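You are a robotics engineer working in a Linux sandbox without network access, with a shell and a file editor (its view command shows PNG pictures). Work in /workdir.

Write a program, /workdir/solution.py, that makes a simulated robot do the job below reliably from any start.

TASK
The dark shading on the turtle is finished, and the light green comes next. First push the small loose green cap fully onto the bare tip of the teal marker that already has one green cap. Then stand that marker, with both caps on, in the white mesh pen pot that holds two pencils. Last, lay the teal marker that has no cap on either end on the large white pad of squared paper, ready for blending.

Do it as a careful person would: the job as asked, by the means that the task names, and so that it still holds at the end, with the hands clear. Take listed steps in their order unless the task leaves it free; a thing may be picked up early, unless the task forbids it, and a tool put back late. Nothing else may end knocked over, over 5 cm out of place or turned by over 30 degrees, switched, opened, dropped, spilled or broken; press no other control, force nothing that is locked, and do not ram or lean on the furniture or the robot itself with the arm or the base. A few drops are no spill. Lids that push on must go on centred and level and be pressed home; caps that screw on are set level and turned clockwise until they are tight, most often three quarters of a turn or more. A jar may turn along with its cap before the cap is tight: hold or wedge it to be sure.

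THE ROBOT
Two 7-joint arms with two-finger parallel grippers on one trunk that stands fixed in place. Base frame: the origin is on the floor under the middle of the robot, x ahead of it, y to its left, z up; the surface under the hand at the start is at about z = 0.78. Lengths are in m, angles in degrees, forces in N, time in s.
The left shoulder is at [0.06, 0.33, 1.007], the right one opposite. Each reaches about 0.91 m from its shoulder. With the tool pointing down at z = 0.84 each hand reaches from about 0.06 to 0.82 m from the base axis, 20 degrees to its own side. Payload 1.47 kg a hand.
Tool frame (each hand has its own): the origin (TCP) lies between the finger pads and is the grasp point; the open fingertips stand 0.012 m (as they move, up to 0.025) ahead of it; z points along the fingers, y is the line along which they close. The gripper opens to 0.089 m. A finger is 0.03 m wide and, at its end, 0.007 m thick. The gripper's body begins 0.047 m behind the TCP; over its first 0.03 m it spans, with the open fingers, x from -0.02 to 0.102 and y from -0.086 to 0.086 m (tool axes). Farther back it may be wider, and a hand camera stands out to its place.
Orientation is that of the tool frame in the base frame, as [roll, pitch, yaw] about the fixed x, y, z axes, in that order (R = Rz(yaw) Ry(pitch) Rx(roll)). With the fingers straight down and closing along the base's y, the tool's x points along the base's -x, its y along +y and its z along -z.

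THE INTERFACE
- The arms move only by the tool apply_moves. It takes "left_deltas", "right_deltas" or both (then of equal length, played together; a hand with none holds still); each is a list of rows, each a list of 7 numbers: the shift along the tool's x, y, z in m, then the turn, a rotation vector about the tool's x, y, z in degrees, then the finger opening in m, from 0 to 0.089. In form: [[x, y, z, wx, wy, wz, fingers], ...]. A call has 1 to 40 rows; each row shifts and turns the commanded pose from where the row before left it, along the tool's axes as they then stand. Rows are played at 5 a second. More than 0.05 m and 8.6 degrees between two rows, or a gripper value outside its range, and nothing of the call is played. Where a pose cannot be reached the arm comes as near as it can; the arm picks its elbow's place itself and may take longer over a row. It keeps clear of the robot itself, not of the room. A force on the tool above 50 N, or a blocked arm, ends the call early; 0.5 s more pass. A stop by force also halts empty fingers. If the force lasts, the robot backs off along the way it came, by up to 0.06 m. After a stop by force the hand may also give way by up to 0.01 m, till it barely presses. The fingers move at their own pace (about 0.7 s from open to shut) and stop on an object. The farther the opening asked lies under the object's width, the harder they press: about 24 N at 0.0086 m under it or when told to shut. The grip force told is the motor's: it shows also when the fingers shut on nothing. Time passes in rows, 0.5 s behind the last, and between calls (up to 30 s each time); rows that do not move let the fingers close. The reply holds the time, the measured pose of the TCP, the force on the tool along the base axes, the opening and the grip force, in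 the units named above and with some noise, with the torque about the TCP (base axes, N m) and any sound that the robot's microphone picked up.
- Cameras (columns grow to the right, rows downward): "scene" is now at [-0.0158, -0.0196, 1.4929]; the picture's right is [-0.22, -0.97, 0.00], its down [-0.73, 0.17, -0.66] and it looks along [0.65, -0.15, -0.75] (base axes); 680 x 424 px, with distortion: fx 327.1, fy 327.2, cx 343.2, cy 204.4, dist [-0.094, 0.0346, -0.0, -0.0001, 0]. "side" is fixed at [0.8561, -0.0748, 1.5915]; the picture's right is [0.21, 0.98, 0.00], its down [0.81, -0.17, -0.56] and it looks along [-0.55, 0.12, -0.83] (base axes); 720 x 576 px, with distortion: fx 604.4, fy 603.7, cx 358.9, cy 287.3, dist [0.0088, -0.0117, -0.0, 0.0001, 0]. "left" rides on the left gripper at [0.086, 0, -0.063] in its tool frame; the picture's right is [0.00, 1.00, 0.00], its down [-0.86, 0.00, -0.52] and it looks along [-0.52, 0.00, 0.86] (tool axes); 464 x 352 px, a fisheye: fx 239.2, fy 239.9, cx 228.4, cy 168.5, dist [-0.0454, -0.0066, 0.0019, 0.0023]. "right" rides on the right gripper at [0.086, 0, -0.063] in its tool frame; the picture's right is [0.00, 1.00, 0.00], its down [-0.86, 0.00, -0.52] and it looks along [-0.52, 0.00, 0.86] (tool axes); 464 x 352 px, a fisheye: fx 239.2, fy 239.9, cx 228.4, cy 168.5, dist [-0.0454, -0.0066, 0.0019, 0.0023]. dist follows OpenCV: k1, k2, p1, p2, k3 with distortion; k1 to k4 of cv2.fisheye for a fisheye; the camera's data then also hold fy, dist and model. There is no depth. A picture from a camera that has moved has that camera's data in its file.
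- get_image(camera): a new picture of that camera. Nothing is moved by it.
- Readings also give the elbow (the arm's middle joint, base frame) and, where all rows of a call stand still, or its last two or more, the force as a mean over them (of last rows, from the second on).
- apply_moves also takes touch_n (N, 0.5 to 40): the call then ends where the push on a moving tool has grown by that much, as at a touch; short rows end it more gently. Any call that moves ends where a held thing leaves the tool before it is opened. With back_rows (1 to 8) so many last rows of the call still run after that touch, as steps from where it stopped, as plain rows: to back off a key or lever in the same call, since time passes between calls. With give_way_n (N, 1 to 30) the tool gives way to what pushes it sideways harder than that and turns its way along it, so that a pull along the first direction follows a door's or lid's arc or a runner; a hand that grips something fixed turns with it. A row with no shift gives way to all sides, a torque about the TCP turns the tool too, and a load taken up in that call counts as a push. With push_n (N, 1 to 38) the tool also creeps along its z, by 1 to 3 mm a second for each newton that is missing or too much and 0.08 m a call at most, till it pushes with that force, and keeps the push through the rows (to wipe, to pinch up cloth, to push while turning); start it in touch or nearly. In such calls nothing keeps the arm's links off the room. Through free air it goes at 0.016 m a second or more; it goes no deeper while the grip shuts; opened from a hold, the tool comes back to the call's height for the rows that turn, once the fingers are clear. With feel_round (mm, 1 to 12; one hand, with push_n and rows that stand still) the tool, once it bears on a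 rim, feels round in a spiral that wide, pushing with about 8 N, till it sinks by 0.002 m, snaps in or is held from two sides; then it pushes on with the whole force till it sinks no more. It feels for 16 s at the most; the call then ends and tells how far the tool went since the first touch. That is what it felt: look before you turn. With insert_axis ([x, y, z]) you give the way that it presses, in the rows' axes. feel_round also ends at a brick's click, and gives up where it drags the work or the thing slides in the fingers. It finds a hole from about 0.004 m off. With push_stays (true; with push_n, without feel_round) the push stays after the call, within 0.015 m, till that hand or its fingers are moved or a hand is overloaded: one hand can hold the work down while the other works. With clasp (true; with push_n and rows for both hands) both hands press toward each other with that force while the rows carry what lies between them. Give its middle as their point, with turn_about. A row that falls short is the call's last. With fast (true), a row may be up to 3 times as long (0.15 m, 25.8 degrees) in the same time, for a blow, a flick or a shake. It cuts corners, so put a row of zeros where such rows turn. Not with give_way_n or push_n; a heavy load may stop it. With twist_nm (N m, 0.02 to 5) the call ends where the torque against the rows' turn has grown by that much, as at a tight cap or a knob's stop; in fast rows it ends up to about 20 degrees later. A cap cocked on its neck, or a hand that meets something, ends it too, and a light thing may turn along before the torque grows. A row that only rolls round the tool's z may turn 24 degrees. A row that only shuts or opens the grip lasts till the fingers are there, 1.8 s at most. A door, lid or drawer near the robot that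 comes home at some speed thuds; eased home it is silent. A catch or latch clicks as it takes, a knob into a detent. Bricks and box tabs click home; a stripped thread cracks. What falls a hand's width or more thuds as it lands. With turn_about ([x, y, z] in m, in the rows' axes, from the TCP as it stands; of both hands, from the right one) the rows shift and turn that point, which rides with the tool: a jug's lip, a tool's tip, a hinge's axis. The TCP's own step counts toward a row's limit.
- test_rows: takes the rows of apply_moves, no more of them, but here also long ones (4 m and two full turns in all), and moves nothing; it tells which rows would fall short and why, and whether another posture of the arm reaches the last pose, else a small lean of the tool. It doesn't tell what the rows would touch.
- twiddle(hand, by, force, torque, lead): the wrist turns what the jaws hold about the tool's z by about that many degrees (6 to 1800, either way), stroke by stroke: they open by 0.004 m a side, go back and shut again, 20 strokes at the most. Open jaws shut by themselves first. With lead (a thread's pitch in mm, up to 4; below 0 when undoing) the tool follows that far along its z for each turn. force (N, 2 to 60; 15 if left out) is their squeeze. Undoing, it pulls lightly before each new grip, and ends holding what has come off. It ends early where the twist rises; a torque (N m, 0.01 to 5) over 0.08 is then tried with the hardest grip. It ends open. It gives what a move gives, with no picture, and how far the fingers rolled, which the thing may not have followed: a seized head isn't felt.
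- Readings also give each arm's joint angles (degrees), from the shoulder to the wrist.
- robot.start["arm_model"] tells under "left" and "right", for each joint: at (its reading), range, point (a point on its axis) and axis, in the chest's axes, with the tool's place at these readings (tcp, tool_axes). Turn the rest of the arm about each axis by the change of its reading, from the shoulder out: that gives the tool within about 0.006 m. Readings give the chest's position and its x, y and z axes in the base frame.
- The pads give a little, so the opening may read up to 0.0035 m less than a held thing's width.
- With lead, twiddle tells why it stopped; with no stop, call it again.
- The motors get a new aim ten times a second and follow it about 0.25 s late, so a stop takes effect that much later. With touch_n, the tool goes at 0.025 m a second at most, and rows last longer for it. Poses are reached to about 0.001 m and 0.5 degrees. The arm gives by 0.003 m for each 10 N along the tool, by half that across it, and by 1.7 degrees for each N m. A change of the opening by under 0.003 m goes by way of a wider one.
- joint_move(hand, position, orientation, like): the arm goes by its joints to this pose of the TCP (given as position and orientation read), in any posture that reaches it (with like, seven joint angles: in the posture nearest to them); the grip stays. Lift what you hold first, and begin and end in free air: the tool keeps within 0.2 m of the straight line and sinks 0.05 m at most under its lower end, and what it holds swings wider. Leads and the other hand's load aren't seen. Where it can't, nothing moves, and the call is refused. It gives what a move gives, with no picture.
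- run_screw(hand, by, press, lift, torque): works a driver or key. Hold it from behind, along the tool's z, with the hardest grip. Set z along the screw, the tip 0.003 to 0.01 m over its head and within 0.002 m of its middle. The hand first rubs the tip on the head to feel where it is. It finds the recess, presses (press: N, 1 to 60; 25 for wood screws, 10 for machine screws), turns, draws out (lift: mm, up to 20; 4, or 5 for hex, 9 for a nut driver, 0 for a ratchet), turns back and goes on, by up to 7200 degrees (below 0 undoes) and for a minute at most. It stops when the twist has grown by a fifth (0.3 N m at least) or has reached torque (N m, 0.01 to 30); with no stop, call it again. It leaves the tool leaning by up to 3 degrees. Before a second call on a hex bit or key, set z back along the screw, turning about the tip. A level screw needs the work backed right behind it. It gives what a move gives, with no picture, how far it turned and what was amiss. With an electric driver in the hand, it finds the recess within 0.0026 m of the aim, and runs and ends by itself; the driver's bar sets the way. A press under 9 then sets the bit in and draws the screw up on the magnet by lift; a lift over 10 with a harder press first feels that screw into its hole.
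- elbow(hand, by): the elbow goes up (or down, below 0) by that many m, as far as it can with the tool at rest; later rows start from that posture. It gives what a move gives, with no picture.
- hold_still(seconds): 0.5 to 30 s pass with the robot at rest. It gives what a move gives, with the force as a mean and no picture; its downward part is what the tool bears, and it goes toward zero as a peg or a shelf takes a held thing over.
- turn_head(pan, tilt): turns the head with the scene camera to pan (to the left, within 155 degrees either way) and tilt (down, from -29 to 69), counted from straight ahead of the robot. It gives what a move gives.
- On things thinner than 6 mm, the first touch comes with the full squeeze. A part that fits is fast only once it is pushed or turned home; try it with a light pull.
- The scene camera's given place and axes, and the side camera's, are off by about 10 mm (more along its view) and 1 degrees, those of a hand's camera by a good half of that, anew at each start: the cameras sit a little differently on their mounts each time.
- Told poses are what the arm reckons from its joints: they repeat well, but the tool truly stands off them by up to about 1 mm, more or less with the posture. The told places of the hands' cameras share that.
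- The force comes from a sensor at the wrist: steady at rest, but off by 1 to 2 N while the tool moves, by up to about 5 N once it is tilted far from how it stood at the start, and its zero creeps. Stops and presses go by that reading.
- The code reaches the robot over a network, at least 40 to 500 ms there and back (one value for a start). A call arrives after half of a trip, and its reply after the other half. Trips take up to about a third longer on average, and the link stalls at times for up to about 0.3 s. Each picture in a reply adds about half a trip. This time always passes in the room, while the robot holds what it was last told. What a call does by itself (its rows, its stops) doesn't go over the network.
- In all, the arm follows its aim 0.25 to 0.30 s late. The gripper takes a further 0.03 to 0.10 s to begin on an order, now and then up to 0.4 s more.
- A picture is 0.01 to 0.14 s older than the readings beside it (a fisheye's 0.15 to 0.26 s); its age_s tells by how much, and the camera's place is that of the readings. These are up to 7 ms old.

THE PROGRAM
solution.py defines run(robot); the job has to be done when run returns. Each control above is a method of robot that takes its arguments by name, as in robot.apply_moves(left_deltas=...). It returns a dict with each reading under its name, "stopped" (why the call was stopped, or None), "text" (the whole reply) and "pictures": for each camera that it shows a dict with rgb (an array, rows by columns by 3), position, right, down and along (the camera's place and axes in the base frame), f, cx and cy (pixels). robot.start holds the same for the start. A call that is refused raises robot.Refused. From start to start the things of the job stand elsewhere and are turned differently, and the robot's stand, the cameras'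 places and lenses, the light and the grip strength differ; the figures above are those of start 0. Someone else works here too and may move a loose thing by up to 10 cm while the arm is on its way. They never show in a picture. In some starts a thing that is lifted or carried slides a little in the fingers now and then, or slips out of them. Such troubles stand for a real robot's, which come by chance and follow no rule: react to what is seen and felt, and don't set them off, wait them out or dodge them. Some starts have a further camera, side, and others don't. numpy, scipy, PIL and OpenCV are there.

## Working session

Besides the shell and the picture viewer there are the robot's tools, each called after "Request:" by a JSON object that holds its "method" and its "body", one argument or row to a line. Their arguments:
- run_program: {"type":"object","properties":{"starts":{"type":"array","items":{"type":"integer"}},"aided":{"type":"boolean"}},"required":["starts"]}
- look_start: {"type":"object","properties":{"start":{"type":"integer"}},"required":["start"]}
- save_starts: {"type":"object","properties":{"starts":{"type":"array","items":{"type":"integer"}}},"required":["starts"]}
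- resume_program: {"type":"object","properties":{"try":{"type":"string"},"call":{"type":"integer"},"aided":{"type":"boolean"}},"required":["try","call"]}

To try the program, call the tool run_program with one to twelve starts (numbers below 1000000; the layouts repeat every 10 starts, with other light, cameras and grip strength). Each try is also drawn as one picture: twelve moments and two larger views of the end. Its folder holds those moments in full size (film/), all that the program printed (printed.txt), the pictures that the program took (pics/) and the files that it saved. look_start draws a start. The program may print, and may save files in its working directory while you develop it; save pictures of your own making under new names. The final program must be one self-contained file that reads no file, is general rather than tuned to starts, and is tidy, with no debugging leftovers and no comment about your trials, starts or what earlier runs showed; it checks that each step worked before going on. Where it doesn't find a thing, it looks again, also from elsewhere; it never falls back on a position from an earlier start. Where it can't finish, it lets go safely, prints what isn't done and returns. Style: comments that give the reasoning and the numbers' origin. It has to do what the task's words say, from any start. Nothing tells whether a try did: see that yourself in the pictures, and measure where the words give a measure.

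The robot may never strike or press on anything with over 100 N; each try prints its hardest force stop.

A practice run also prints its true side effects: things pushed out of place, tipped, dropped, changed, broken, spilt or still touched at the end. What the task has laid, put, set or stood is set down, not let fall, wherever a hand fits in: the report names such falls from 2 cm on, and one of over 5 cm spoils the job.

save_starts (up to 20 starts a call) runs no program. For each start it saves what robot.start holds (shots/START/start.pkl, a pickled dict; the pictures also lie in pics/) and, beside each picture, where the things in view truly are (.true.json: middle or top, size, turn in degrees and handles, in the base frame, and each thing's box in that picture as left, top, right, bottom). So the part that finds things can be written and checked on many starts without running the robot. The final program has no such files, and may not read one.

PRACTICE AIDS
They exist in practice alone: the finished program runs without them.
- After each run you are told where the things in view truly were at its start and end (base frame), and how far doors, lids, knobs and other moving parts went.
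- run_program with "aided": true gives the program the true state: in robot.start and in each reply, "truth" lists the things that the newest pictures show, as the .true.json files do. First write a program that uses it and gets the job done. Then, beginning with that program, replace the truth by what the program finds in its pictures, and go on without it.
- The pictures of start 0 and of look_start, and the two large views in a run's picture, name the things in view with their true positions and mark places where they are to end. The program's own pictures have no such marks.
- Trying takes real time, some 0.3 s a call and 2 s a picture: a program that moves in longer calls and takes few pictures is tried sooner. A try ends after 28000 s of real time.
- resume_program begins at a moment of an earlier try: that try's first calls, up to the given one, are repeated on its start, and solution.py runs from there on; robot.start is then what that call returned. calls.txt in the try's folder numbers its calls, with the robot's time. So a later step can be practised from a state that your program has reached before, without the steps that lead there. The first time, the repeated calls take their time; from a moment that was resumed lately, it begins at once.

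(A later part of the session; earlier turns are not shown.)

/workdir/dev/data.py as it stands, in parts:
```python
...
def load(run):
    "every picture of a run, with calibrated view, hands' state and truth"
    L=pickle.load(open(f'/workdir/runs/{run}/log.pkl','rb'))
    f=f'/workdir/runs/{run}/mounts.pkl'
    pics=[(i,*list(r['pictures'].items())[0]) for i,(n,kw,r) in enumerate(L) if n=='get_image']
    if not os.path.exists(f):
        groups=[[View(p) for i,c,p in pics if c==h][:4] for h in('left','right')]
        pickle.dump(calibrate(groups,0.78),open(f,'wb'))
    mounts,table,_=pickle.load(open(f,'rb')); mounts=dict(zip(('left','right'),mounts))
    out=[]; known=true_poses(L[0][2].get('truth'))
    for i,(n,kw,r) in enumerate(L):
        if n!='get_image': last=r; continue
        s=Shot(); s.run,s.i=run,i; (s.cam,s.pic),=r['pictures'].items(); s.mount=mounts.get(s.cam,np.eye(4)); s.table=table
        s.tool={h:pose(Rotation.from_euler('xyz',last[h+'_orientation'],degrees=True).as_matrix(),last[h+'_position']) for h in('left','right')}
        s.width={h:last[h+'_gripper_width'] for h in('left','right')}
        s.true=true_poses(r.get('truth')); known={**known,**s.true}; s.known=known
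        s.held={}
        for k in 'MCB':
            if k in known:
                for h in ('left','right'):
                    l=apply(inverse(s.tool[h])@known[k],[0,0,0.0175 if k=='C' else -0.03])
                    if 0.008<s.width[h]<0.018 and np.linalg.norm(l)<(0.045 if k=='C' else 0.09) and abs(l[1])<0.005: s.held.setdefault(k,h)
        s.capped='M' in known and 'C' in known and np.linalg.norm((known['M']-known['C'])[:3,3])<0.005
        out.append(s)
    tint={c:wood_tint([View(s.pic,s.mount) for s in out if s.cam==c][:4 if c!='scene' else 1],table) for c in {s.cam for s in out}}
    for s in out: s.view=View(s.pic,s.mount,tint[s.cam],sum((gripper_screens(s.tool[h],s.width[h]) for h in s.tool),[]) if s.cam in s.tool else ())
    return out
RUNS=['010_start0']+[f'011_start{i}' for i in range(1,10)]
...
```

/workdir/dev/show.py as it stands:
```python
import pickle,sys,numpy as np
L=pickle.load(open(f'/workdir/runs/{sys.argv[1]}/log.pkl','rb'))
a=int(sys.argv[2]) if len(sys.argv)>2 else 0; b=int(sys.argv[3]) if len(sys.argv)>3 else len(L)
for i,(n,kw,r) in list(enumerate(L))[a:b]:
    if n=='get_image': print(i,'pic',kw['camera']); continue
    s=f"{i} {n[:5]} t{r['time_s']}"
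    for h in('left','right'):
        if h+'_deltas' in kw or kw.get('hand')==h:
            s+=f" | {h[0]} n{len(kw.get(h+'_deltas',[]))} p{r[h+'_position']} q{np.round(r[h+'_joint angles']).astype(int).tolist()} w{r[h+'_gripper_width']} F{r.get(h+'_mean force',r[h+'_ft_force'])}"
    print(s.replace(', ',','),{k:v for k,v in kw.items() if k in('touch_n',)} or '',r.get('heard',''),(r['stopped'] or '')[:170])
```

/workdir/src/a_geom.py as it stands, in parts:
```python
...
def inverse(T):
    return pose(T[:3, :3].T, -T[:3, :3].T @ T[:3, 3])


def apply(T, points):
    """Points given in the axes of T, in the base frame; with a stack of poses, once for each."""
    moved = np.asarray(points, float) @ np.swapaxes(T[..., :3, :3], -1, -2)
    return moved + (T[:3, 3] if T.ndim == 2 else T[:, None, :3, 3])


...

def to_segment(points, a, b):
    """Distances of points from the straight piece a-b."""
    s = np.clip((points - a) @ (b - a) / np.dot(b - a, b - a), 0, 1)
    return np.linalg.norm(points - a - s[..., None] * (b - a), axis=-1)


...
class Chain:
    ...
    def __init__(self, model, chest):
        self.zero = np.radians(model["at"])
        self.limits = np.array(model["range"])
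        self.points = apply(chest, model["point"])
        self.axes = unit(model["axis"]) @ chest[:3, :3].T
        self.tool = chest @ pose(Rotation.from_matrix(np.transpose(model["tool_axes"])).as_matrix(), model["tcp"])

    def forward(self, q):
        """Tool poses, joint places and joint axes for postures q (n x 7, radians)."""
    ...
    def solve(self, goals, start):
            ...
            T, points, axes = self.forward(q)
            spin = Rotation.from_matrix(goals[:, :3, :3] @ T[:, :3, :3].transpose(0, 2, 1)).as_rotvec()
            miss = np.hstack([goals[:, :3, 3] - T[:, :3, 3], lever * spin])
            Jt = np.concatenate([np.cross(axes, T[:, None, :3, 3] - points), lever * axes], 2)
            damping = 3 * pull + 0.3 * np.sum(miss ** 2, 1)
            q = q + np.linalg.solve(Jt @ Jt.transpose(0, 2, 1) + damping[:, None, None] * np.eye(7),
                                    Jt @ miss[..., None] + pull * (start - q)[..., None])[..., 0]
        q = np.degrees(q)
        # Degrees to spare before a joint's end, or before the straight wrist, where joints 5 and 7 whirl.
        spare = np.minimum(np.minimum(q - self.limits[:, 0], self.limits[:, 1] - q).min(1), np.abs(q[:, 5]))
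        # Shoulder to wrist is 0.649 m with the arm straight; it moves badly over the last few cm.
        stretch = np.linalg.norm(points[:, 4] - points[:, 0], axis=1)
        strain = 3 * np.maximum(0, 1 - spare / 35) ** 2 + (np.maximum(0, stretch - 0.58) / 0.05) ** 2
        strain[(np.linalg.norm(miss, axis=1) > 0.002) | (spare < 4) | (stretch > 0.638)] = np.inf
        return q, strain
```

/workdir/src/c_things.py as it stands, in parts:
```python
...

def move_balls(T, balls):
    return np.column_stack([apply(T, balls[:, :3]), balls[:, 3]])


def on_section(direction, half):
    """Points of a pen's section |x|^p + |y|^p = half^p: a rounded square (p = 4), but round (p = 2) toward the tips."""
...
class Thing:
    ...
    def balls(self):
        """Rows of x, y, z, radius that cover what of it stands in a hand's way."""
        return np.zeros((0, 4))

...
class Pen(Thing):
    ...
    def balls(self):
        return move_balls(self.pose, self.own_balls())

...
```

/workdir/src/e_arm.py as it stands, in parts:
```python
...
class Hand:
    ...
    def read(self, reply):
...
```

```bash
cd /workdir && cat dev/t15.py dev/t13.py dev/t10.py; cat shots/0/pics/*scene.true.json | head -c 3000; ls shots/0 shots/0/pics
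```

```text
from data import *
from multiprocessing import Pool
import time
class H: pass
def fit_held(hands,views): return fit_outlines([(h.load,h.pose@shift(EZ*0.015),[0.003,0.0007,0.003,0.005,0.06,0.005]) for h in hands],views,int(os.environ.get('R',25)))
def job(run):
    rng=np.random.default_rng(1); S=load(run); out=[]
    first=None
    for a,b in zip(S,S[1:]):
        if not(b.i==a.i+1 and {a.cam,b.cam}=={'left','right'} and max(a.width.values())<0.02 and min(a.width.values())>0.01 and not b.capped and not a.capped): continue
        if first is None: first=b; HC=inverse(b.tool[b.held['C']])@b.known['C']
        a.held=first.held
        fresh=''.join(k for k in 'MC' if k in a.true or k in b.true)
        true={k:b.known[k] for k in 'MC'}; P=a.tool[a.held['C']]@HC; true['C']=shift(apply(true['C'],[0,0,0.0175])-apply(P,[0,0,0.0175]))@P; gap=(inverse(true['M'])@true['C'])[2,3]; near=np.linalg.norm((true['M']-true['C'])[:3,3])<0.07
        if len([o for o in out if o[2]==near])>=(12 if near else 3): continue
        res=[]
        if gap<0.01: continue
        for trial in range(3):
            hands=[]
            for k in 'MC':
                h=H(); h.pose=a.tool[a.held[k]]; h.load=Pen(k,FINE_CAP+BARREL+BRUSH_END if k=='M' else CAP_PARTS)
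                hold=inverse(h.pose)@true[k]
                if k=='C': # the truth doesn't give the cap's direction well
                    hold=centred(hold) if abs(hold[1,2])<0.1 else None
                    if hold is None: break
                else: hold=centred(hold)
                amp=(0,2,3)[trial]; P=shift(EZ*0.015)
                h.load.pose=h.pose@P@nudge(amp*rng.uniform(-1,1,6)*[0.003,0,0.003,0,0.06,0])@inverse(P)@hold; hands.append(h)
            if len(hands)<2: break
            t=time.time()
            if near: T=fit_held(hands,[a.view,b.view])
            else: T=[fit_held([h],[a.view if a.cam==a.held[k] else b.view])[0] for h,k in zip(hands,'MC')]
            res.append(T); t=time.time()-t
            sc=[[float(h.load.score(P[None],v.view,False)[0]) for v in (a,b)] for h,P in zip(hands,T)]
            if near:
                D=inverse(T[0])@T[1]; Dt=inverse(frame(true['M'][:3,3],true['M'][:3,2],T[0][:3,1]))@true['C']
                out.append((run[-1],a.i,near,trial,f"{fresh} gap {gap*1e3:.0f} fit {np.round(D[:3,3]*1e3,1)} {np.round(np.degrees(D[:2,2]),1)} true {np.round(Dt[:3,3]*1e3,1)} {np.round(np.degrees(Dt[:2,2]),1)} sc {np.round(sc,2).ravel()} t{t:.1f}"))
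            else:
                e=[(np.round((inverse(h.pose)[:3,:3]@(apply(P,[0,0,z])-apply(true[k],[0,0,z])))*1e3,1),round(float(np.degrees(np.arccos(min(1,P[:3,2]@true[k][:3,2])))),1)) for h,P,k,z in zip(hands,T,'MC',(0,0.0175))]
                out.append((run[-1],a.i,near,trial,f"own {e[0][0]} {e[0][1]} | {e[1][0]} {e[1][1]} sc {np.round(sc,2).ravel()}"))
    return out
with Pool(2) as p: R=sum(p.map(job,[r for r in RUNS if r[-1] in sys.argv[1]]),[])
for r in R:
  if r[2]: print(r[0],r[1],r[3],r[4].split(' sc')[0] if r[3]==0 else r[4].split(' true')[0][10:],end='\n' if r[3]==2 else ' || ')
from data import *
from multiprocessing import Pool
def job(run):
    out=[]
    for s in load(run):
        if s.cam not in('left','right'): continue
        v=s.view
        if 'pot' in s.true and 'pencils' in s.true:
            T=s.true['pot']; vis=v.shows(apply(T,np.vstack([heading(np.arange(0,360,10))*0.04+EZ*z for z in(0,0.097)]))).mean(); d=np.linalg.norm(T[:3,3]-v.pose[:3,3])
            if vis>0.75 and d<0.42:
                p=Pot(); F=locate(p,v,s.table)
                if F:
                    p.pose=F[0][1]; f=p.study(v)
                    e=max(min(np.linalg.norm(apply(p.pose,q)-np.array(t),axis=1).max() for q in p.pencils) for t in s.true['pencils']) if p.pencils else np.nan
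                    out.append(('pot',run[-1],s.i,vis,d,F[0][0],max([0]+[f[0] for f in F[1:]]),np.linalg.norm((p.pose-T)[:2,3])*1e3,f,e*1e3))
        if 'pad' in s.true and 'card' in s.true:
            T=s.true['pad']; vis=v.shows(apply(T,border(PAD_SIDE,PAD_SIDE)[0])).mean(); d=np.linalg.norm(T[:3,3]-v.pose[:3,3])
            if vis>0.7 and d<0.36 and s.i%2:
                p=Pad(); F=locate(p,v,s.table)
                if F:
                    p.pose=F[0][1]; f=p.study(v); e=np.nan
                    if p.card is not None:
                        K=p.pose@p.card; e=min(np.linalg.norm(apply(K,[[0.1,0,0],[-0.1,0,0]])-apply(s.true['card']@turn(EZ,a),[[0.1,0,0],[-0.1,0,0]]),axis=1).max() for a in(0,180))
                    out.append(('pad',run[-1],s.i,vis,d,F[0][0],max([0]+[f[0] for f in F[1:]]),np.linalg.norm((p.pose-T)[:2,3])*1e3,f or 0,e*1e3))
    return out
with Pool(2) as p: R=sum(p.map(job,RUNS),[])
for k in('pot','pad'):
    A=[r for r in R if r[0]==k]; X=np.array([r[3:] for r in A],float); print(k,len(A),'nan',np.isnan(X[:,-1]).sum())
    for j,n in enumerate('vis d score second err detail derr'.split()): print('  ',n,np.round(np.nanpercentile(X[:,j],[0,10,50,90,100]),2))
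    for j in (4,6):
        for i in np.argsort(-np.nan_to_num(X[:,j]))[:5]: print('     ',A[i][1:3],np.round(X[i],2))
from data import *
from t9 import mk
R=pickle.load(open('/tmp/R.pkl','rb')); k=sys.argv[1]; mode=sys.argv[2]; n=int(sys.argv[3])
S={}; Z=int(os.environ.get('Z',180))
def shot(r):
    if r['run'] not in S: S[r['run']]={s.i:s for s in load(r['run'])}
    return S[r['run']][r['i']]
def crop(s,th,T,txt):
    v=s.view
    if isinstance(th,Pen): P=apply(T,th.outline(T[None],v)[0][0]); size=0.04 if th.parts is CAP_PARTS else 0.085
    elif isinstance(th,Pot): P=apply(T,np.vstack([heading(np.arange(0,360,45))*POT_RADIUS+EZ*z for z in(0,POT_HEIGHT)])); size=0.1
    else: P=apply(T,border(PAD_SIDE,PAD_SIDE)[0]); size=0.2
    px=v.project(P); c=px[px.min(1)>-500].mean(0) if (px.min(1)>-500).any() else v.centre; r=int(size/np.linalg.norm(P.mean(0)-v.pose[:3,3])*v.focal[0]); r=min(r,200)
    out=[]
    for src in (v.rgb,np.float32(painted(v))):
        im=cv2.resize(cv2.getRectSubPix(src,(2*r+1,2*r+1),tuple(map(float,c))),(Z,Z),interpolation=cv2.INTER_LINEAR)
        for j,p in enumerate(px): cv2.circle(im,tuple(((p-c)*Z/(2*r+1)+Z/2).astype(int).tolist()),1,(255,0,255),-1) if src is not v.rgb else 0
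        out.append(im)
    im=np.hstack(out); cv2.putText(im,txt,(2,12),0,0.42,(255,255,0),1); return im
A=[r for r in R if r['k']==k]
if len(sys.argv)>4: A=[r for r in A if eval(sys.argv[4])]
ims=[]
if mode=='bad':
    L=sorted([(b[0],j,m) for j,r in enumerate(A) for m,b in enumerate(r['bad']) if len(sys.argv)<6 or eval(sys.argv[5])],reverse=True); seen=[]
    for sc,j,m in L:
        r=A[j]; T=r['bad'][m][1]
        if any(r['run']==a and np.linalg.norm((T-b)[:3,3])<0.04 for a,b in seen): continue
        seen.append((r['run'],T)); s=shot(r); ims.append(crop(s,mk(k,s.capped),T,f"{r['run'][-1]}:{r['i']} {r['cam'][0]} {sc:.2f} {np.round(T[:2,3],2)}"))
        if len(ims)>=n: break
else:
    for r in sorted([r for r in A if r['vis']>0.99],key=lambda r:r['good'])[:n]:
        s=shot(r); ims.append(crop(s,mk(k,s.capped),r['true'] if r['T'] is None else r['T'],f"{r['run'][-1]}:{r['i']} {r['cam'][0]} {r['good']:.2f} d{r['dist']:.2f}"))
montage(ims,900//Z,sys.argv[6] if len(sys.argv)>6 else '/workdir/v/m.png')
{"time_s": 0.0, "things": [{"name": "dark green marker", "centre": [0.622, 0.178, 0.786], "size": [0.013, 0.013, 0.118], "yaw": -126.0, "tilt": 90, "foot_top_z": [0.78, 0.793], "box": [205, 204, 232, 235]}, {"name": "pen pot", "top": [0.315, -0.197, 0.784], "size": [0.055, 0.055], "yaw": -129.0}, {"name": "light green marker", "centre": [0.36, 0.115, 0.786], "size": [0.013, 0.013, 0.118], "yaw": 0.0, "tilt": 90, "foot_top_z": [0.78, 0.793], "box": [221, 291, 272, 306]}, {"name": "grid paper pad", "centre": [0.543, -0.082, 0.782], "size": [0.188, 0.189, 0.004], "yaw": 90.0, "tilt": 0, "foot_top_z": [0.78, 0.784], "box": [279, 195, 359, 261]}, {"name": "pencil", "centre": [0.308, -0.213, 0.857], "size": [0.172, 0.008, 0.008], "yaw": -129.0, "tilt": 56, "foot_top_z": [0.783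, 0.93], "box": [370, 267, 423, 285]}, {"name": "pencil", "centre": [0.3, -0.207, 0.857], "size": [0.172, 0.008, 0.008], "yaw": -129.0, "tilt": 56, "foot_top_z": [0.784, 0.93], "box": [369, 270, 421, 288]}, {"name": "pen pot", "centre": [0.315, -0.197, 0.829], "size": [0.08, 0.08, 0.098], "yaw": -129.0, "tilt": 0, "foot_top_z": [0.78, 0.878], "box": [365, 253, 406, 307]}, {"name": "dark green fine tip cap", "centre": [0.559, 0.222, 0.787], "size": [0.014, 0.013, 0.035], "yaw": 54.0, "tilt": 90, "foot_top_z": [0.78, 0.794], "box": [196, 232, 209, 246]}, {"name": "dark green brush tip cap", "centre": [0.42, -0.08, 0.797], "size": [0.014, 0.013, 0.035], "yaw": -90.0, "tilt": 0, "foot_top_z": [0.78, 0.815], "box": [322, 254, 328, 266]}, {"name": "white card panel", "centre": [0.548, -0.295, 0.78], "corners": [[0.616, -0.34, 0.78], [0.613, -0.245, 0.78], [0.48, -0.25, 0.78], [0.483, -0.345, 0.78]], "top_z": 0.78, "own_corners": [[0.48, -0.25, 0.78], [0.483, -0.345, 0.78], [0.616, -0.34, 0.78], [0.613, -0.245, 0.78]], "lies_open": 1.0, "box": [367, 192, 415, 233]}, {"name": "turtle card strip", "centre": [0.549, -0.115, 0.784], "corners": [[0.638, -0.178, 0.784], [0.512, -0.012, 0.784], [0.459, -0.051, 0.784], [0.585, -0.218, 0.784]], "top_z": 0.784, "own_corners": [[0.638, -0.178, 0.784], [0.512, -0.012, 0.784], [0.459, -0.051, 0.784], [0.585, -0.218, 0.784]], "lies_open": 1.0, "box": [293, 195, 361, 252]}, {"name": "thanks stamp", "centre": [0.645, 0.335, 0.789], "size": [0.06, 0.035, 0.019], "yaw": -82.0, "tilt": 0, "foot_top_z": [0.78, 0.799], "box": [151, 211, 175, 229]}, {"name": "green card strip", "centre": [0.54, -0.41, 0.78], "corners": [[0.597, -0.385, 0.78], [0.488, -0.375, 0.78], [0.483, -0.435, 0.78], [0.592, -0.445, 0.78]], "top_z": 0.78, "own_corners": [[0.488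, -0.375, 0.78], [0.483, -0.435, 0.78], [0.592, -0.445, 0.78], [0.597, -0.385, 0.78]], "lies_open": 1.0, "box": [415, 193, 444, 223]}, {"name": "stamp scrubber", "centre": [0.525, 0.44, 0.786], "size": [0.13, 0.09, 0.012], "yaw": -88.0, "tilt": 0, "foot_top_z": [0.78, 0.792], "box": [85, 244, 145, 286]}, {"name": "flower stamp", "centre": [0.65, 0.425, 0.789], "size": [0.045, 0.045, 0.019], "yaw": -100.0, "tilt": 0,shots/0:
pics
start.pkl

shots/0/pics:
000_left.json
000_left.png
000_left.true.json
000_right.json
000_right.png
000_right.true.json
000_scene.json
000_scene.png
000_scene.true.json
000_side.json
000_side.png
000_side.true.json
```

View /workdir/start0/pics/000_scene.png

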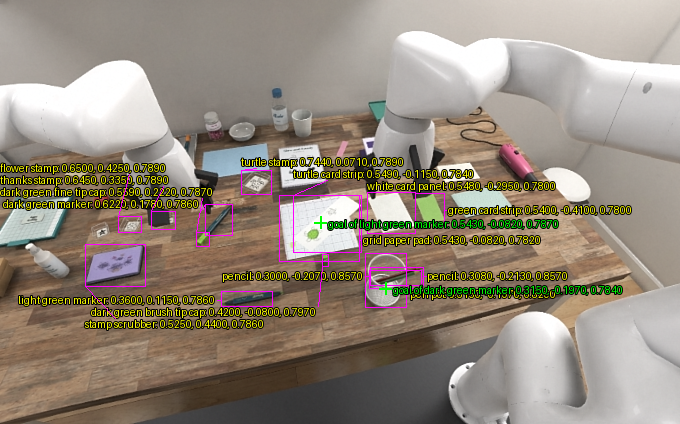

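View /workdir/runs/011_start3/film.png

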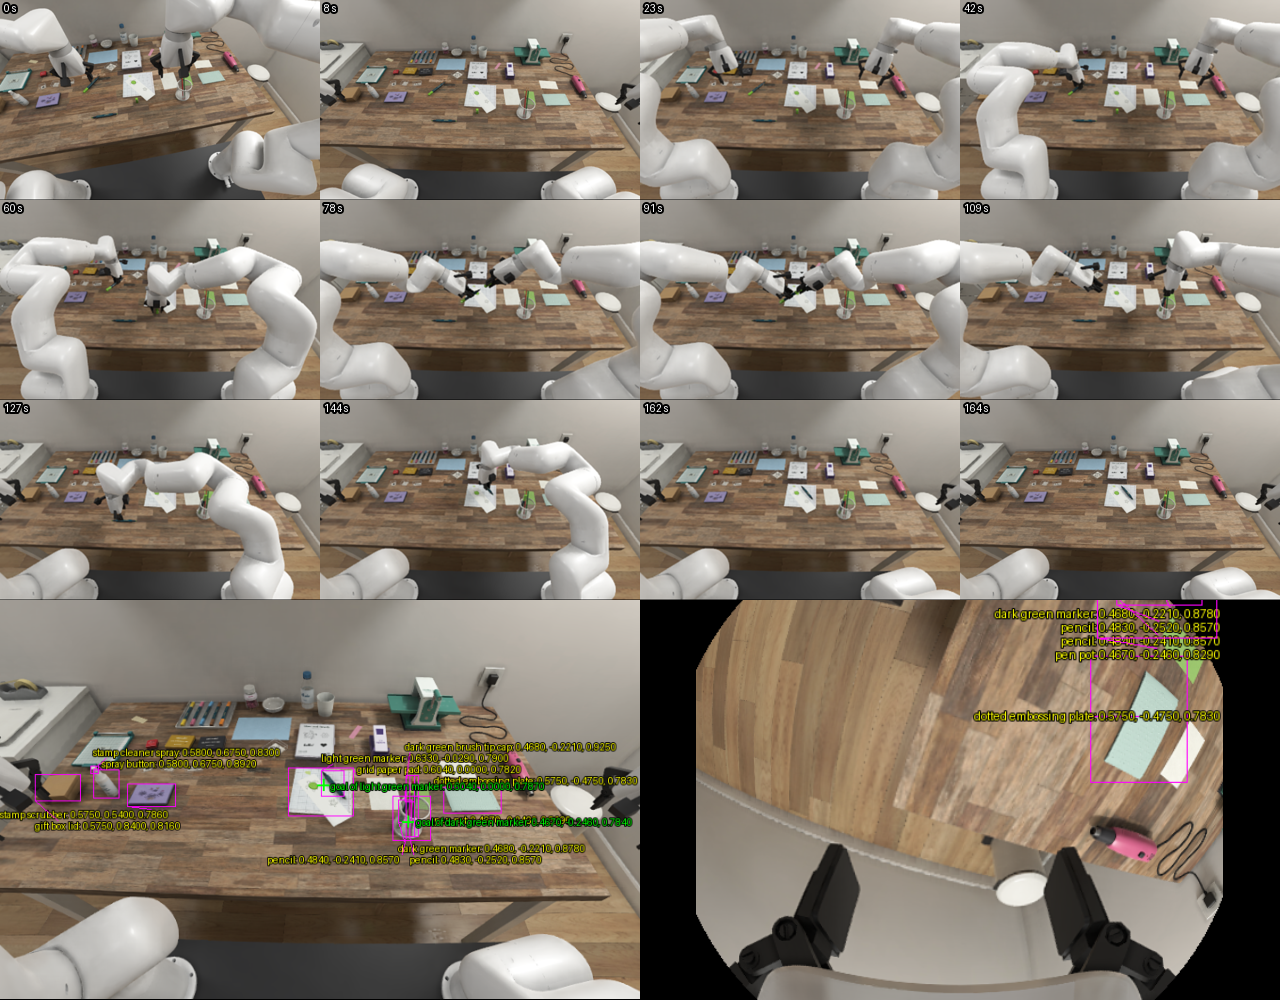

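```bash
cd /workdir && python dev/show.py 011_start3 | cut -c1-210
```

```text
0 start t0.0   
1 apply t1.3 | l n3 p[0.4628,0.2424,1.0501] q[75,-24,-52,116,-19,79,-151] w0.0889 F[-0.21,0.05,0.11]   
2 joint t3.4 | l n0 p[0.2996,0.5799,1.0502] q[17,-42,-45,126,-28,87,-128] w0.0889 F[0.0,-0.3,-0.1]   
3 apply t4.5 | r n2 p[0.3639,-0.1451,1.0936] q[58,-26,-21,119,-9,85,-140] w0.0889 F[0.03,0.13,0.24]   
4 joint t6.2 | r n0 p[0.299,-0.5808,1.0494] q[18,-43,-46,126,-29,87,-127] w0.0889 F[-0.4,-0.2,0.0]   
5 turn_ t7.4   
6 pic scene
7 pic side
8 apply t10.3 | l n9 p[0.4004,0.4004,1.0196] q[31,-43,-42,138,-12,67,-121] w0.0889 F[0.89,-0.11,0.02] | r n9 p[0.3993,-0.4001,1.0193] q[32,-43,-43,138,-13,67,-120] w0.0889 F[0.04,0.44,-0.04]   
9 pic left
10 pic right
11 apply t15.4 | l n20 p[0.4206,0.2004,1.02] q[16,-26,16,137,-24,62,-9] w0.0889 F[0.14,-0.62,-0.24] | r n20 p[0.4201,-0.1994,1.0203] q[17,-25,16,137,-23,62,-9] w0.0889 F[-0.18,0.02,0.12]   
12 pic left
13 pic right
14 apply t18.9 | l n12 p[0.5598,0.2397,1.0002] q[7,26,7,75,-8,101,-75] w0.0889 F[-0.21,-0.48,0.12] | r n12 p[0.5595,-0.2405,1.0007] q[8,26,7,75,-8,100,-75] w0.0889 F[-0.53,-0.07,0.43]   
15 pic left
16 pic right
17 apply t22.7 | l n14 p[0.5212,0.3407,1.0005] q[-15,11,11,97,7,88,-156] w0.0889 F[0.05,0.05,-0.1] | r n14 p[0.5202,-0.3399,0.9999] q[-14,10,10,97,7,88,-156] w0.0889 F[-0.48,0.11,0.05]   
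18 pic left
19 pic right
20 apply t35.3 | l n26 p[0.6676,0.2793,0.8762] q[5,32,0,88,0,60,-31] w0.0601 F[0.43,-0.21,-0.61]   
21 pic left
22 apply t37.0 | l n4 p[0.6685,0.2808,0.842] q[5,34,0,90,0,55,-31] w0.0402 F[0.35,-0.13,-0.32]   
23 apply t41.6 | l n20 p[0.6688,0.2805,0.8079] q[5,37,0,92,0,51,-31] w0.0402 F[0.07,-0.14,-0.25] {'touch_n': 3}  
24 pic left
25 apply t43.4 | l n3 p[0.6689,0.2808,0.8082] q[5,37,0,92,0,51,-30] w0.0137 F[0.17,-0.13,0.02]   
26 apply t45.3 | l n6 p[0.6685,0.2808,0.8506] q[5,34,0,90,0,57,-30] w0.0137 F[-0.05,-0.14,-0.2]   
27 apply t53.2 | r n36 p[0.4697,0.0187,0.8902] q[22,18,20,108,-8,55,46] w0.0601 F[-0.03,0.23,-0.38]   
28 pic right
29 apply t54.9 | r n4 p[0.47,0.0203,0.8553] q[22,22,20,109,-9,51,47] w0.0402 F[0.05,0.4,-0.38]   
30 apply t59.5 | r n20 p[0.4702,0.02,0.8216] q[23,25,19,111,-11,46,48] w0.0402 F[-0.35,-0.03,-0.06] {'touch_n': 3}  
31 pic right
32 apply t61.4 | r n3 p[0.4703,0.0201,0.8217] q[23,25,19,111,-11,46,48] w0.0137 F[-0.32,-0.05,-0.03]   
33 apply t63.3 | r n6 p[0.47,0.0198,0.8646] q[22,20,20,109,-8,51,46] w0.0137 F[-0.23,-0.18,0.07]   
34 pic left
35 pic right
36 apply t69.8 | r n24 p[0.4207,-0.4196,0.9819] q[6,-20,-17,134,-7,66,-98] w0.0137 F[-0.22,-0.07,0.25]   
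37 apply t73.5 | l n15 p[0.4995,0.0595,0.9206] q[-12,7,31,127,58,48,-114] w0.0133 F[0.95,0.7,-0.04]   
38 apply t78.2 | r n20 p[0.4982,-0.0492,0.9989] q[19,-1,0,123,55,55,-14] w0.0137 F[-0.5,0.2,-0.01]   
39 pic left
40 pic right
41 apply t80.3 | r n5 p[0.4986,-0.0346,0.9827] q[20,2,1,123,56,53,-14] w0.0137 F[-0.37,-0.16,-0.11]   
42 pic left
43 pic right
44 apply t85.5 | r n22 p[0.5002,-0.0085,0.9582] q[21,5,3,122,60,48,-16] w0.0137 F[-0.6,-0.3,1.0] {'touch_n': 4}  stopped in row 21 (right hand): the force on the tool changed by as much as was asked; the comman
45 apply t88.2 | r n12 p[0.5014,-0.0018,0.9522] q[22,7,3,122,60,48,-16] w0.0137 F[1.1,-0.1,0.2] {'touch_n': 12} snap stopped in row 10 (right hand): the force on the tool changed by as much as was asked; the co
46 apply t89.5 | r n3 p[0.5007,-0.0043,0.9523] q[21,6,3,122,61,48,-17] w0.0137 F[2.23,2.01,-0.45]   
47 pic left
48 pic right
49 apply t91.3 | l n3 p[0.5013,0.0665,0.9157] q[-12,7,30,127,57,47,-113] w0.0257 F[0.33,0.32,0.19]   
50 apply t93.4 | l n7 p[0.5009,0.1157,0.9656] q[-17,0,26,126,54,59,-111] w0.0257 F[0.73,0.8,0.07]   
51 pic left
52 apply t98.2 | r n20 p[0.4668,-0.2223,1.0598] q[16,-12,-1,114,0,77,-74] w0.0137 F[-0.3,-0.01,-0.22]   
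53 pic right
54 pic right
55 apply t99.9 | r n3 p[0.4668,-0.2212,1.0586] q[15,-12,-1,114,0,77,-73] w0.0137 F[-0.14,0.09,-0.38]   
56 apply t108.6 | r n40 p[0.4669,-0.2215,0.9782] q[15,-10,-1,126,0,64,-73] w0.0137 F[-0.1,-0.2,-0.4] {'touch_n': 2.5}  
57 apply t112.6 | r n21 p[0.4671,-0.2214,0.9492] q[15,-8,-1,129,0,59,-73] w0.0137 F[-0.3,0.0,0.6] {'touch_n': 2.5}  stopped in row 17 (right hand): the force on the tool changed by as much as was asked; the com
58 pic right
59 apply t114.2 | r n3 p[0.4671,-0.2214,0.9492] q[15,-8,-1,129,0,59,-73] w0.0254 F[-0.31,-0.02,0.07]   
60 apply t116.3 | r n7 p[0.4671,-0.2215,1.0192] q[15,-11,0,120,0,71,-73] w0.0254 F[-0.4,-0.08,0.11]   
61 pic right
62 apply t121.9 | l n22 p[0.3,0.5805,1.0503] q[-40,-26,-5,128,-2,78,-154] w0.0889 F[-0.23,0.07,-0.27]   
63 apply t127.2 | r n23 p[0.4093,0.1996,0.8752] q[43,39,19,79,-13,65,-26] w0.0601 F[-0.13,0.35,-0.4]   
64 pic right
65 apply t128.9 | r n4 p[0.4098,0.2004,0.8424] q[43,41,19,82,-14,60,-26] w0.0402 F[-0.12,0.32,-0.58]   
66 apply t133.6 | r n20 p[0.4096,0.201,0.8062] q[44,44,18,83,-15,55,-25] w0.0402 F[-0.56,0.23,0.07] {'touch_n': 3}  
67 pic right
68 apply t135.4 | r n3 p[0.4096,0.2011,0.8063] q[44,44,18,83,-15,55,-25] w0.0137 F[-0.53,0.17,-0.06]   
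69 apply t137.3 | r n6 p[0.4104,0.1999,0.8512] q[43,40,19,80,-14,62,-26] w0.0137 F[-0.56,-0.01,0.06]   
70 apply t140.6 | r n13 p[0.6044,-0.0275,0.9094] q[18,34,15,81,-9,67,-56] w0.0133 F[-0.2,-0.03,0.07]   
71 pic right
72 pic right
73 apply t143.7 | r n10 p[0.6222,-0.0357,0.8509] q[24,38,5,82,-3,59,-3] w0.0133 F[-0.33,0.21,-0.26]   
74 pic right
75 pic right
76 apply t145.5 | r n3 p[0.6213,-0.0365,0.8508] q[24,38,5,82,-3,60,-3] w0.0133 F[-0.28,-0.02,-0.01]   
77 apply t150.8 | r n26 p[0.6212,-0.0367,0.8098] q[24,42,4,84,-3,55,-2] w0.0133 F[-0.6,-0.1,0.5] {'touch_n': 2.5}  stopped in row 23 (right hand): the force on the tool changed by as much as was asked; the comm
78 apply t152.3 | r n3 p[0.6212,-0.0367,0.8098] q[24,42,4,84,-3,55,-2] w0.0257 F[-0.55,-0.12,0.18]   
79 apply t154.4 | r n7 p[0.6215,-0.0362,0.88] q[24,37,5,80,-3,63,-3] w0.0257 F[-0.55,-0.11,0.2]   
80 pic right
81 apply t155.8 | l n3 p[0.3001,0.5803,1.0503] q[-40,-26,-5,128,-2,78,-154] w0.0889 F[0.12,-0.1,-0.25]   
82 apply t162.3 | r n29 p[0.2995,-0.5806,1.051] q[12,-39,-42,127,-25,85,-131] w0.0885 F[-0.55,-0.19,-0.05]   
83 turn_ t163.4   
84 pic scene
85 pic side
```

```bash
cd /workdir && python dev/show.py 011_start8 30 52 | cut -c1-230; cd dev && cat > t19.py <<'E'
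from data import *
L=pickle.load(open('/workdir/runs/011_start8/log.pkl','rb'))
st=L[0][2]; H=[Hand(n,st) for n in('left','right')]
print(H[0].chain.limits.tolist(),H[1].chain.limits.tolist())
T,P,A=H[0].chain.forward(np.radians([st['left_joint angles']])); print(np.round(P[0],3),np.round(T[0,:3,3],3),st['left_elbow'])
for i,(n,kw,r) in enumerate(L):
    if 'meet' in r.get('text',''):
        print(i,r['text'][:700]); break
E
python t19.py; python show.py 011_start6 26 60 | cut -c1-200; cat ../runs/011_start6/printed.txt | head -30
```

```text
30 apply t60.5 | r n5 p[0.5197,-0.0124,0.9339] q[58,51,-19,55,-18,107,130] w0.0599 F[0.6,0.9,0.5]   
31 apply t61.4 | r n5 p[0.5197,-0.0125,0.9339] q[58,51,-19,55,-18,107,130] w0.0599 F[0.4,0.9,0.5]   
32 apply t62.3 | r n5 p[0.5197,-0.0124,0.9339] q[58,51,-19,55,-18,107,130] w0.0599 F[0.6,1.0,0.6]   
33 apply t63.2 | r n5 p[0.5197,-0.0124,0.9339] q[58,51,-19,55,-18,107,130] w0.0599 F[0.7,1.0,0.6]   
34 apply t64.1 | r n5 p[0.5197,-0.0125,0.9339] q[58,51,-19,55,-18,107,130] w0.0599 F[0.4,1.0,0.4]   
35 apply t65.0 | r n5 p[0.5197,-0.0125,0.9339] q[58,51,-19,55,-18,107,130] w0.0599 F[0.6,0.9,0.5]   
36 apply t65.9 | r n5 p[0.5197,-0.0125,0.9339] q[58,51,-19,55,-18,107,130] w0.0599 F[0.7,0.8,0.5]   
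37 apply t66.7 | r n5 p[0.5197,-0.0125,0.9339] q[58,51,-19,55,-18,107,130] w0.0599 F[0.7,0.9,0.4]   
38 apply t67.6 | r n5 p[0.5197,-0.0125,0.9339] q[58,51,-19,55,-18,107,130] w0.0599 F[0.7,1.0,0.3]   
39 apply t68.5 | r n5 p[0.5198,-0.0125,0.9339] q[58,51,-19,55,-18,107,130] w0.0599 F[0.6,0.9,0.6]   
40 apply t72.6 | l n15 p[0.4191,0.4191,0.9785] q[-25,-20,10,135,4,65,-107] w0.0132 F[-0.56,-0.11,-0.39]   
41 apply t80.5 | r n36 p[0.3007,-0.5808,1.0493] q[52,-75,-49,122,-53,113,-102] w0.0888 F[-0.03,-0.52,0.04]   
42 turn_ t81.7   
43 pic scene
44 pic side
[[-175.0, 175.0], [-116.0, 118.0], [-175.0, 175.0], [-3.0, 181.0], [-175.0, 175.0], [-95.0, 178.0], [-175.0, 175.0]] [[-175.0, 175.0], [-116.0, 118.0], [-175.0, 175.0], [-3.0, 181.0], [-175.0, 175.0], [-95.0, 178.0], [-175.0, 175.0]]
[[ 0.06   0.33   1.007]
 [ 0.06   0.33   1.007]
 [-0.002  0.283  1.29 ]
 [ 0.035  0.318  1.303]
 [ 0.292  0.557  1.314]
 [ 0.292  0.557  1.314]
 [ 0.348  0.608  1.217]] [0.348 0.608 1.067] [0.036, 0.3181, 1.303]
28 time_s: 58.8
left_position: [0.7044, 0.19, 0.852]
left_orientation: [179.9, -14.8, -34.9]
left_ft_force: [0.0, -0.4, -0.4]
left_torque: [0.05, -0.01, 0.02]
left_gripper_width: 0.0132
left_grasp_force: 28.1
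left_joint angles: [7.9, 34.4, 3.6, 93.0, 6.5, 39.4, -28.9]
left_elbow: [0.266, 0.2982, 1.2191]
right_position: [0.5197, -0.0126, 0.9337]
right_orientation: [179.9, -45.1, -90.0]
right_ft_force: [0.6, 1.0, 0.6]
right_torque: [-0.05, 0.07, -0.06]
right_gripper_width: 0.0599
right_grasp_force: 0.0
right_joint angles: [57.7, 51.3, -19.4, 54.5, -18.1, 106.9, 130.5]
right_elbow: [0.2139, -0.12, 1.1513]
right hand out of reach, approached as far as the arm can: row 2 (row 2: the arm would meet t
26 apply t52.0 | l n6 p[0.6685,0.2304,0.8514] q[10,35,-1,88,1,57,-26] w0.0137 F[0.18,-0.03,0.0]   
27 apply t59.9 | r n35 p[0.4701,-0.0298,0.8934] q[15,13,23,115,-6,53,40] w0.0601 F[-0.23,0.36,-0.02]   
28 pic right
29 apply t62.0 | r n4 p[0.4703,-0.0299,0.8555] q[15,16,22,117,-8,48,42] w0.04 F[-0.07,0.13,-0.08]   
30 apply t66.8 | r n20 p[0.4705,-0.0299,0.8219] q[16,20,21,119,-10,43,44] w0.04 F[-0.19,0.02,0.44] {'touch_n': 3}  
31 pic right
32 apply t69.0 | r n3 p[0.4704,-0.0299,0.8219] q[16,20,21,119,-10,43,44] w0.0137 F[-0.18,-0.12,0.5]   
33 apply t71.0 | r n6 p[0.47,-0.0298,0.8646] q[16,15,22,117,-8,49,42] w0.0137 F[-0.58,0.1,0.66]   
34 pic left
35 pic right
36 apply t75.8 | r n29 p[0.4561,-0.1444,1.0198] q[10,-8,17,116,-3,72,2] w0.0 F[-0.3,-1.1,0.9]  thud, thud stopped in row 13 (right hand): the held thing left the tool; the commanded pose is now the me
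37 apply t79.5 | l n14 p[0.4202,0.4203,0.9804] q[-2,-20,-10,134,-4,66,-101] w0.0133 F[-0.14,0.0,0.27]   
38 apply t85.3 | r n22 p[0.2975,-0.5797,1.0511] q[12,-40,-43,127,-26,85,-130] w0.0889 F[-0.74,0.11,0.26]   
39 turn_ t86.6   
40 pic scene
41 pic side
42 apply t90.9 | l n13 p[0.4494,0.1075,0.9802] q[14,-5,15,120,1,64,-61] w0.0133 F[0.42,-0.72,-0.11]   
43 pic left
44 apply t97.0 | r n24 p[0.6357,-0.2264,0.8707] q[27,56,-48,63,53,103,-152] w0.0598 F[-0.14,-0.36,-0.13]   
45 pic right
46 apply t99.1 | r n4 p[0.6212,-0.2134,0.8425] q[32,55,-49,71,54,98,-155] w0.0396 F[-0.49,-0.15,0.01]   
47 apply t103.9 | r n20 p[0.6091,-0.2012,0.8137] q[34,55,-48,76,54,94,-156] w0.0396 F[-0.27,-0.06,0.39] {'touch_n': 3}  
48 pic right
49 apply t106.2 | r n3 p[0.6091,-0.2012,0.8137] q[34,55,-48,76,54,94,-156] w0.0137 F[-0.38,0.03,0.6]   
50 apply t108.2 | r n6 p[0.624,-0.2152,0.8501] q[31,55,-49,70,54,99,-154] w0.0137 F[-0.39,-0.15,0.64]   
51 pic left
52 pic right
53 apply t113.0 | l n12 p[0.4337,0.2137,0.9069] q[5,21,8,101,6,97,-78] w0.0133 F[0.39,-0.29,2.7]   
54 apply t118.2 | r n22 p[0.4006,0.093,0.9063] q[139,51,-80,131,138,15,-152] w0.0 F[-0.79,2.05,1.09]   stopped in row 22 (right hand): the held thing left the tool; the commanded pose is now the measu
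55 apply t121.0 | l n10 p[0.4199,0.4204,0.979] q[-8,-20,-5,135,-2,65,-102] w0.0133 F[0.32,0.05,-0.03]   
56 apply t129.8 | r n40 p[0.3304,-0.3861,1.0382] q[145,36,-147,134,172,-53,-19] w0.0886 F[-0.4,0.3,0.3]   
57 apply t133.5 | r n17 p[0.3053,-0.561,1.0496] q[136,1,-176,104,175,-74,23] w0.0886 F[-0.1,-0.4,0.7]   
58 apply t134.9 | l n3 p[0.4203,0.4202,0.9802] q[-8,-20,-5,134,-2,65,-102] w0.0133 F[0.34,-0.08,-0.25]   
59 apply t136.2 | r n4 p[0.3042,-0.5713,1.0493] q[135,-2,-176,101,175,-76,25] w0.0886 F[-0.6,0.3,0.6]   
calibration 0.7799973811423142 [960 520]
SLID the capped marker [-0.3  1.5 -0.5] 0.8
Trying again: the loose cap slipped out of the fingers
SEARCH the loose cap [[0.719, -0.695, 0.0], [0.584, -0.177, 0.788]]
Trying again: the loose cap slipped out of the fingers
Trying again: the right hand didn't get where it should
Trying again: the right hand didn't get where it should
SEARCH the loose cap [[0.407, -0.914, 0.0], [0.384, 0.035, 0.787]]
SLID the capped marker [ 0.6  0.1 -0.8] 2.6
CAP TILT 2.4 {'name': 'dark green brush tip cap', 'centre': [0.399, 0.0, 0.823], 'size': [0.014, 0.013, 0.035], 'yaw': 173.0, 'tilt': 88, 'foot_top_z': [0.815, 0.831]}
SLID the loose cap [ 6.  -0.7  3.5] 0.0
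SLID the capped marker [-1.2  0.8 -0.6] 3.5
CAP TILT -32.3 {'name': 'dark green brush tip cap', 'centre': [0.533, -0.142, 0.908], 'size': [0.014, 0.013, 0.035], 'yaw': 18.0, 'tilt': 107, 'foot_top_z': [0.894, 0.922]}
align 22.5 3.2
CAP TILT -36.5 {'name': 'dark green brush tip cap', 'centre': [0.525, -0.121, 0.905], 'size': [0.014, 0.013, 0.035], 'yaw': 18.0, 'tilt': 109, 'foot_top_z': [0.89, 0.92]}
align 1.2 0.3
CAP TILT -35.1 {'name': 'dark green brush tip cap', 'centre': [0.524, -0.12, 0.905], 'size': [0.014, 0.013, 0.035], 'yaw': 18.0, 'tilt': 108, 'foot_top_z': [0.891, 0.92]}
align 0.9 0.4
touch True 28.5 [ 0.2 -0.5  0.4] 
relax 28.5 [ 0.05 -0.58  0.31] 
Trying again: the cap didn't go on
CAP TILT -35.1 {'name': 'dark green brush tip cap', 'centre': [0.534, -0.136, 0.911], 'size': [0.014, 0.013, 0.035], 'yaw': 18.0, 'tilt': 108, 'foot_top_z': [0.896, 0.925]}
CAP TILT -31.4 {'name': 'dark green brush tip cap', 'centre': [0.536, -0.14, 0.909], 'size': [0.014, 0.013, 0.035], 'yaw': 18.0, 'tilt': 106, 'foot_top_z': [0.895, 0.923]}
align 21.0 0.4
CAP TILT -30.6 {'name': 'dark green brush tip cap', 'centre': [0.526, -0.124, 0.903], 'size': [0.014, 0.013, 0.035], 'yaw': 19.0, 'tilt': 106, 'foot_top_z': [0.889, 0.917]}
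align 0.7 0.4
touch True 29.0 [ 0.1 -0.6  0.2] 
relax 28.8 [-0.31 -0.55  0.66] 
Trying again: the cap didn't go on
CAP TILT -30.8 {'name': 'dark green brush tip cap', 'centre': [0.535, -0.138, 0.907], 'size': [0.014, 0.013, 0.035], 'yaw': 18.0, 'tilt': 106, 'foot_top_z': [0.893, 0.921]}
```

```bash
cd /workdir/dev && cat > t19.py <<'E'
from data import *
def arm(h):
    T,P,A=h.chain.forward(np.radians([h.joints])); P=P[0]
    return np.vstack([np.linspace(P[3],P[5],8),np.linspace(P[5],P[6],3)[1:],np.linspace(P[6],apply(T[0],[0,0,-0.14]),2)])
for run in RUNS:
    L=pickle.load(open(f'/workdir/runs/{run}/log.pkl','rb'))
    st=L[0][2]; H=[Hand(n,st) for n in('left','right')]; best=[]
    for i,(n,kw,r) in enumerate(L):
        if n=='get_image': continue
        for h in H: h.read(r)
        D=cdist(arm(H[0]),arm(H[1])); k=np.unravel_index(D.argmin(),D.shape)
        best.append((round(D.min(),3),i,int(k[0]),int(k[1]),'meet' in r.get('text','')))
        if best[-1][-1] and sum(b[-1] for b in best)==1: print('   ',best[-1],r['text'][r['text'].find('out of reach'):][:400])
    print(run,min(best))
T,P,A=H[0].chain.forward(np.radians([H[0].joints])); print(np.round(apply(inverse(T[0]),P[0]),3))
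E
python t19.py
```

```text
010_start0 (np.float64(0.265), 47, 11, 11, False)
011_start1 (np.float64(0.27), 56, 11, 11, False)
011_start2 (np.float64(0.267), 45, 11, 11, False)
011_start3 (np.float64(0.269), 45, 11, 11, False)
011_start4 (np.float64(0.261), 44, 11, 11, False)
011_start5 (np.float64(0.267), 45, 11, 11, False)
011_start6 (np.float64(0.272), 124, 11, 11, False)
011_start7 (np.float64(0.179), 70, 8, 11, False)
    (np.float64(0.13), 28, 5, 7, True) out of reach, approached as far as the arm can: row 2 (row 2: the arm would meet the other arm; short by 0.004 m and 0.0 degrees)
right joints allow a turn about the tool's z of: [50.0, -50.0]
chest position: [-0.0002, -0.0001, 1.0071]
chest axes: [[1.0, 0.0, 0.0], [0.0, 1.0, 0.0], [0.0, 0.0, 1.0]]
head pan, tilt: [0.0, 50.0]
011_start8 (np.float64(0.13), 28, 5, 7, True)
011_start9 (np.float64(0.267), 60, 11, 11, False)
[[ 0.317  0.138  0.042]
 [ 0.317  0.138  0.042]
 [ 0.428  0.204 -0.221]
 [ 0.385  0.185 -0.244]
 [ 0.068  0.033 -0.247]
 [ 0.068  0.033 -0.247]
 [-0.    -0.    -0.15 ]]
```

```bash
cd /workdir && grep -ho '"\?heard.*' runs/*/calls.txt 2>/dev/null | sort | uniq -c | head; python - <<'E'
import pickle,glob,collections
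c=collections.Counter()
for f in sorted(glob.glob('runs/*/log.pkl')):
    for n,kw,r in pickle.load(open(f,'rb')):
        if r.get('heard'): c[(f.split('/')[1],str(r['heard']))]+=1
print(c)
E
cp -r src dev/src_old
python - <<'E'
import re
p='/workdir/src/a_geom.py'; s=open(p).read()
s=s.replace('''        self.limits = np.array(model["range"])
''','''        # Rolled further than this, or with the wrist bent backward, the arm takes postures that are hard to foresee.
        self.limits = np.array(model["range"])
        self.limits[2], self.limits[4], self.limits[5, 0] = (-120, 120), (-115, 115), 0
''')
s=s.replace('''        # Degrees to spare before a joint's end, or before the straight wrist, where joints 5 and 7 whirl.
        spare = np.minimum(np.minimum(q - self.limits[:, 0], self.limits[:, 1] - q).min(1), np.abs(q[:, 5]))
''','''        spare = np.minimum(q - self.limits[:, 0], self.limits[:, 1] - q).min(1)
''')
s=s.replace('''def to_segment(points, a, b):''','''def move_balls(poses, balls):
    """Shapes are covered by balls: rows of x, y, z, radius. Places them as apply places points."""
    centres = apply(np.asarray(poses), balls[:, :3])
    return np.concatenate([centres, balls[:, 3:] + 0 * centres[..., :1]], -1)


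def gaps(stack, others):
    """For each set of balls in a stack, its least gap to the other balls."""
    return np.array([(cdist(own[:, :3], others[:, :3]) - own[:, 3:] - others[:, 3]).min(initial=1) for own in stack])


def lowest(stack):
    """For each set of balls in a stack, the height of its lowest point."""
    return (stack[..., 2] - stack[..., 3]).min(-1)


def to_segment(points, a, b):''')
open(p,'w').write(s)
p='/workdir/src/c_things.py'; s=open(p).read()
s=s.replace('''def move_balls(T, balls):
    return np.column_stack([apply(T, balls[:, :3]), balls[:, 3]])


''','')
open(p,'w').write(s)
E
```

```text
Counter({('010_start0', 'snap'): 1, ('011_start2', 'snap'): 1, ('011_start3', 'snap'): 1, ('011_start4', 'snap'): 1, ('011_start5', 'snap'): 1, ('011_start6', 'thud, thud'): 1, ('011_start7', 'snap'): 1, ('011_start9', 'snap'): 1})
```

```bash
cd /workdir && grep -il "pop\|snap" runs/00*/printed.txt runs/00*/calls.txt; grep -i "pop\|snap\|heard" runs/00[2-9]*/printed.txt | cut -c1-220 | head -20; cat runs/011_start1/printed.txt | head
```

```text
runs/005_start0/printed.txt
runs/006_start0/printed.txt
runs/005_start0/printed.txt:-0.039 R [-1.1  0.  35.5] L [-1.3 21.3 52.8] FR [  0.6  -1.3 -10.3] FL [-0.2  0.3  9.5] None [('heard', 'snap')] ['heard: snap']
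runs/005_start0/printed.txt:pull 14 R [ 0.  -0.1 24.9] L [-0.5 20.9 49.1] FR [ 0.3 -1.1 -0.2] ['heard: pop']
runs/006_start0/printed.txt:0.04 [-2.3 -0.4 -4. ] [-1.3 -1.  -8.8] snap
runs/006_start0/printed.txt:pop
runs/006_start0/printed.txt:0.04 [-1.3 -1.1 -3.6] [  0.9  -4.5 -10.2] snap
runs/006_start0/printed.txt:pop
runs/006_start0/printed.txt:0.04 [-1.2  1.4 -3.7] [  2.2   2.2 -12. ] snap
runs/006_start0/printed.txt:pop
runs/006_start0/printed.txt:0.04 [-1.5  0.  -2.6] [  1.7  -1.8 -11. ] snap
runs/006_start0/printed.txt:pop
calibration 0.7799329126240833 [770 635]
SLID the capped marker [ 1.1  0.6 -1.1] 0.7
SLID the loose cap [-1.6 -1.   0.5] 0.0
align 20.6 0.9
align 0.8 0.3
touch True 9.5 [ 0.5  0.8 -1.5] 
relax 9.8 [ 0.81 -0.37 -1.9 ] 
Trying again: the cap didn't go on
SLID the loose cap [ 0.5 -1.5 -0.2] 0.0
SLID the loose cap [ 0.1 -1.7  0. ] 0.0
```

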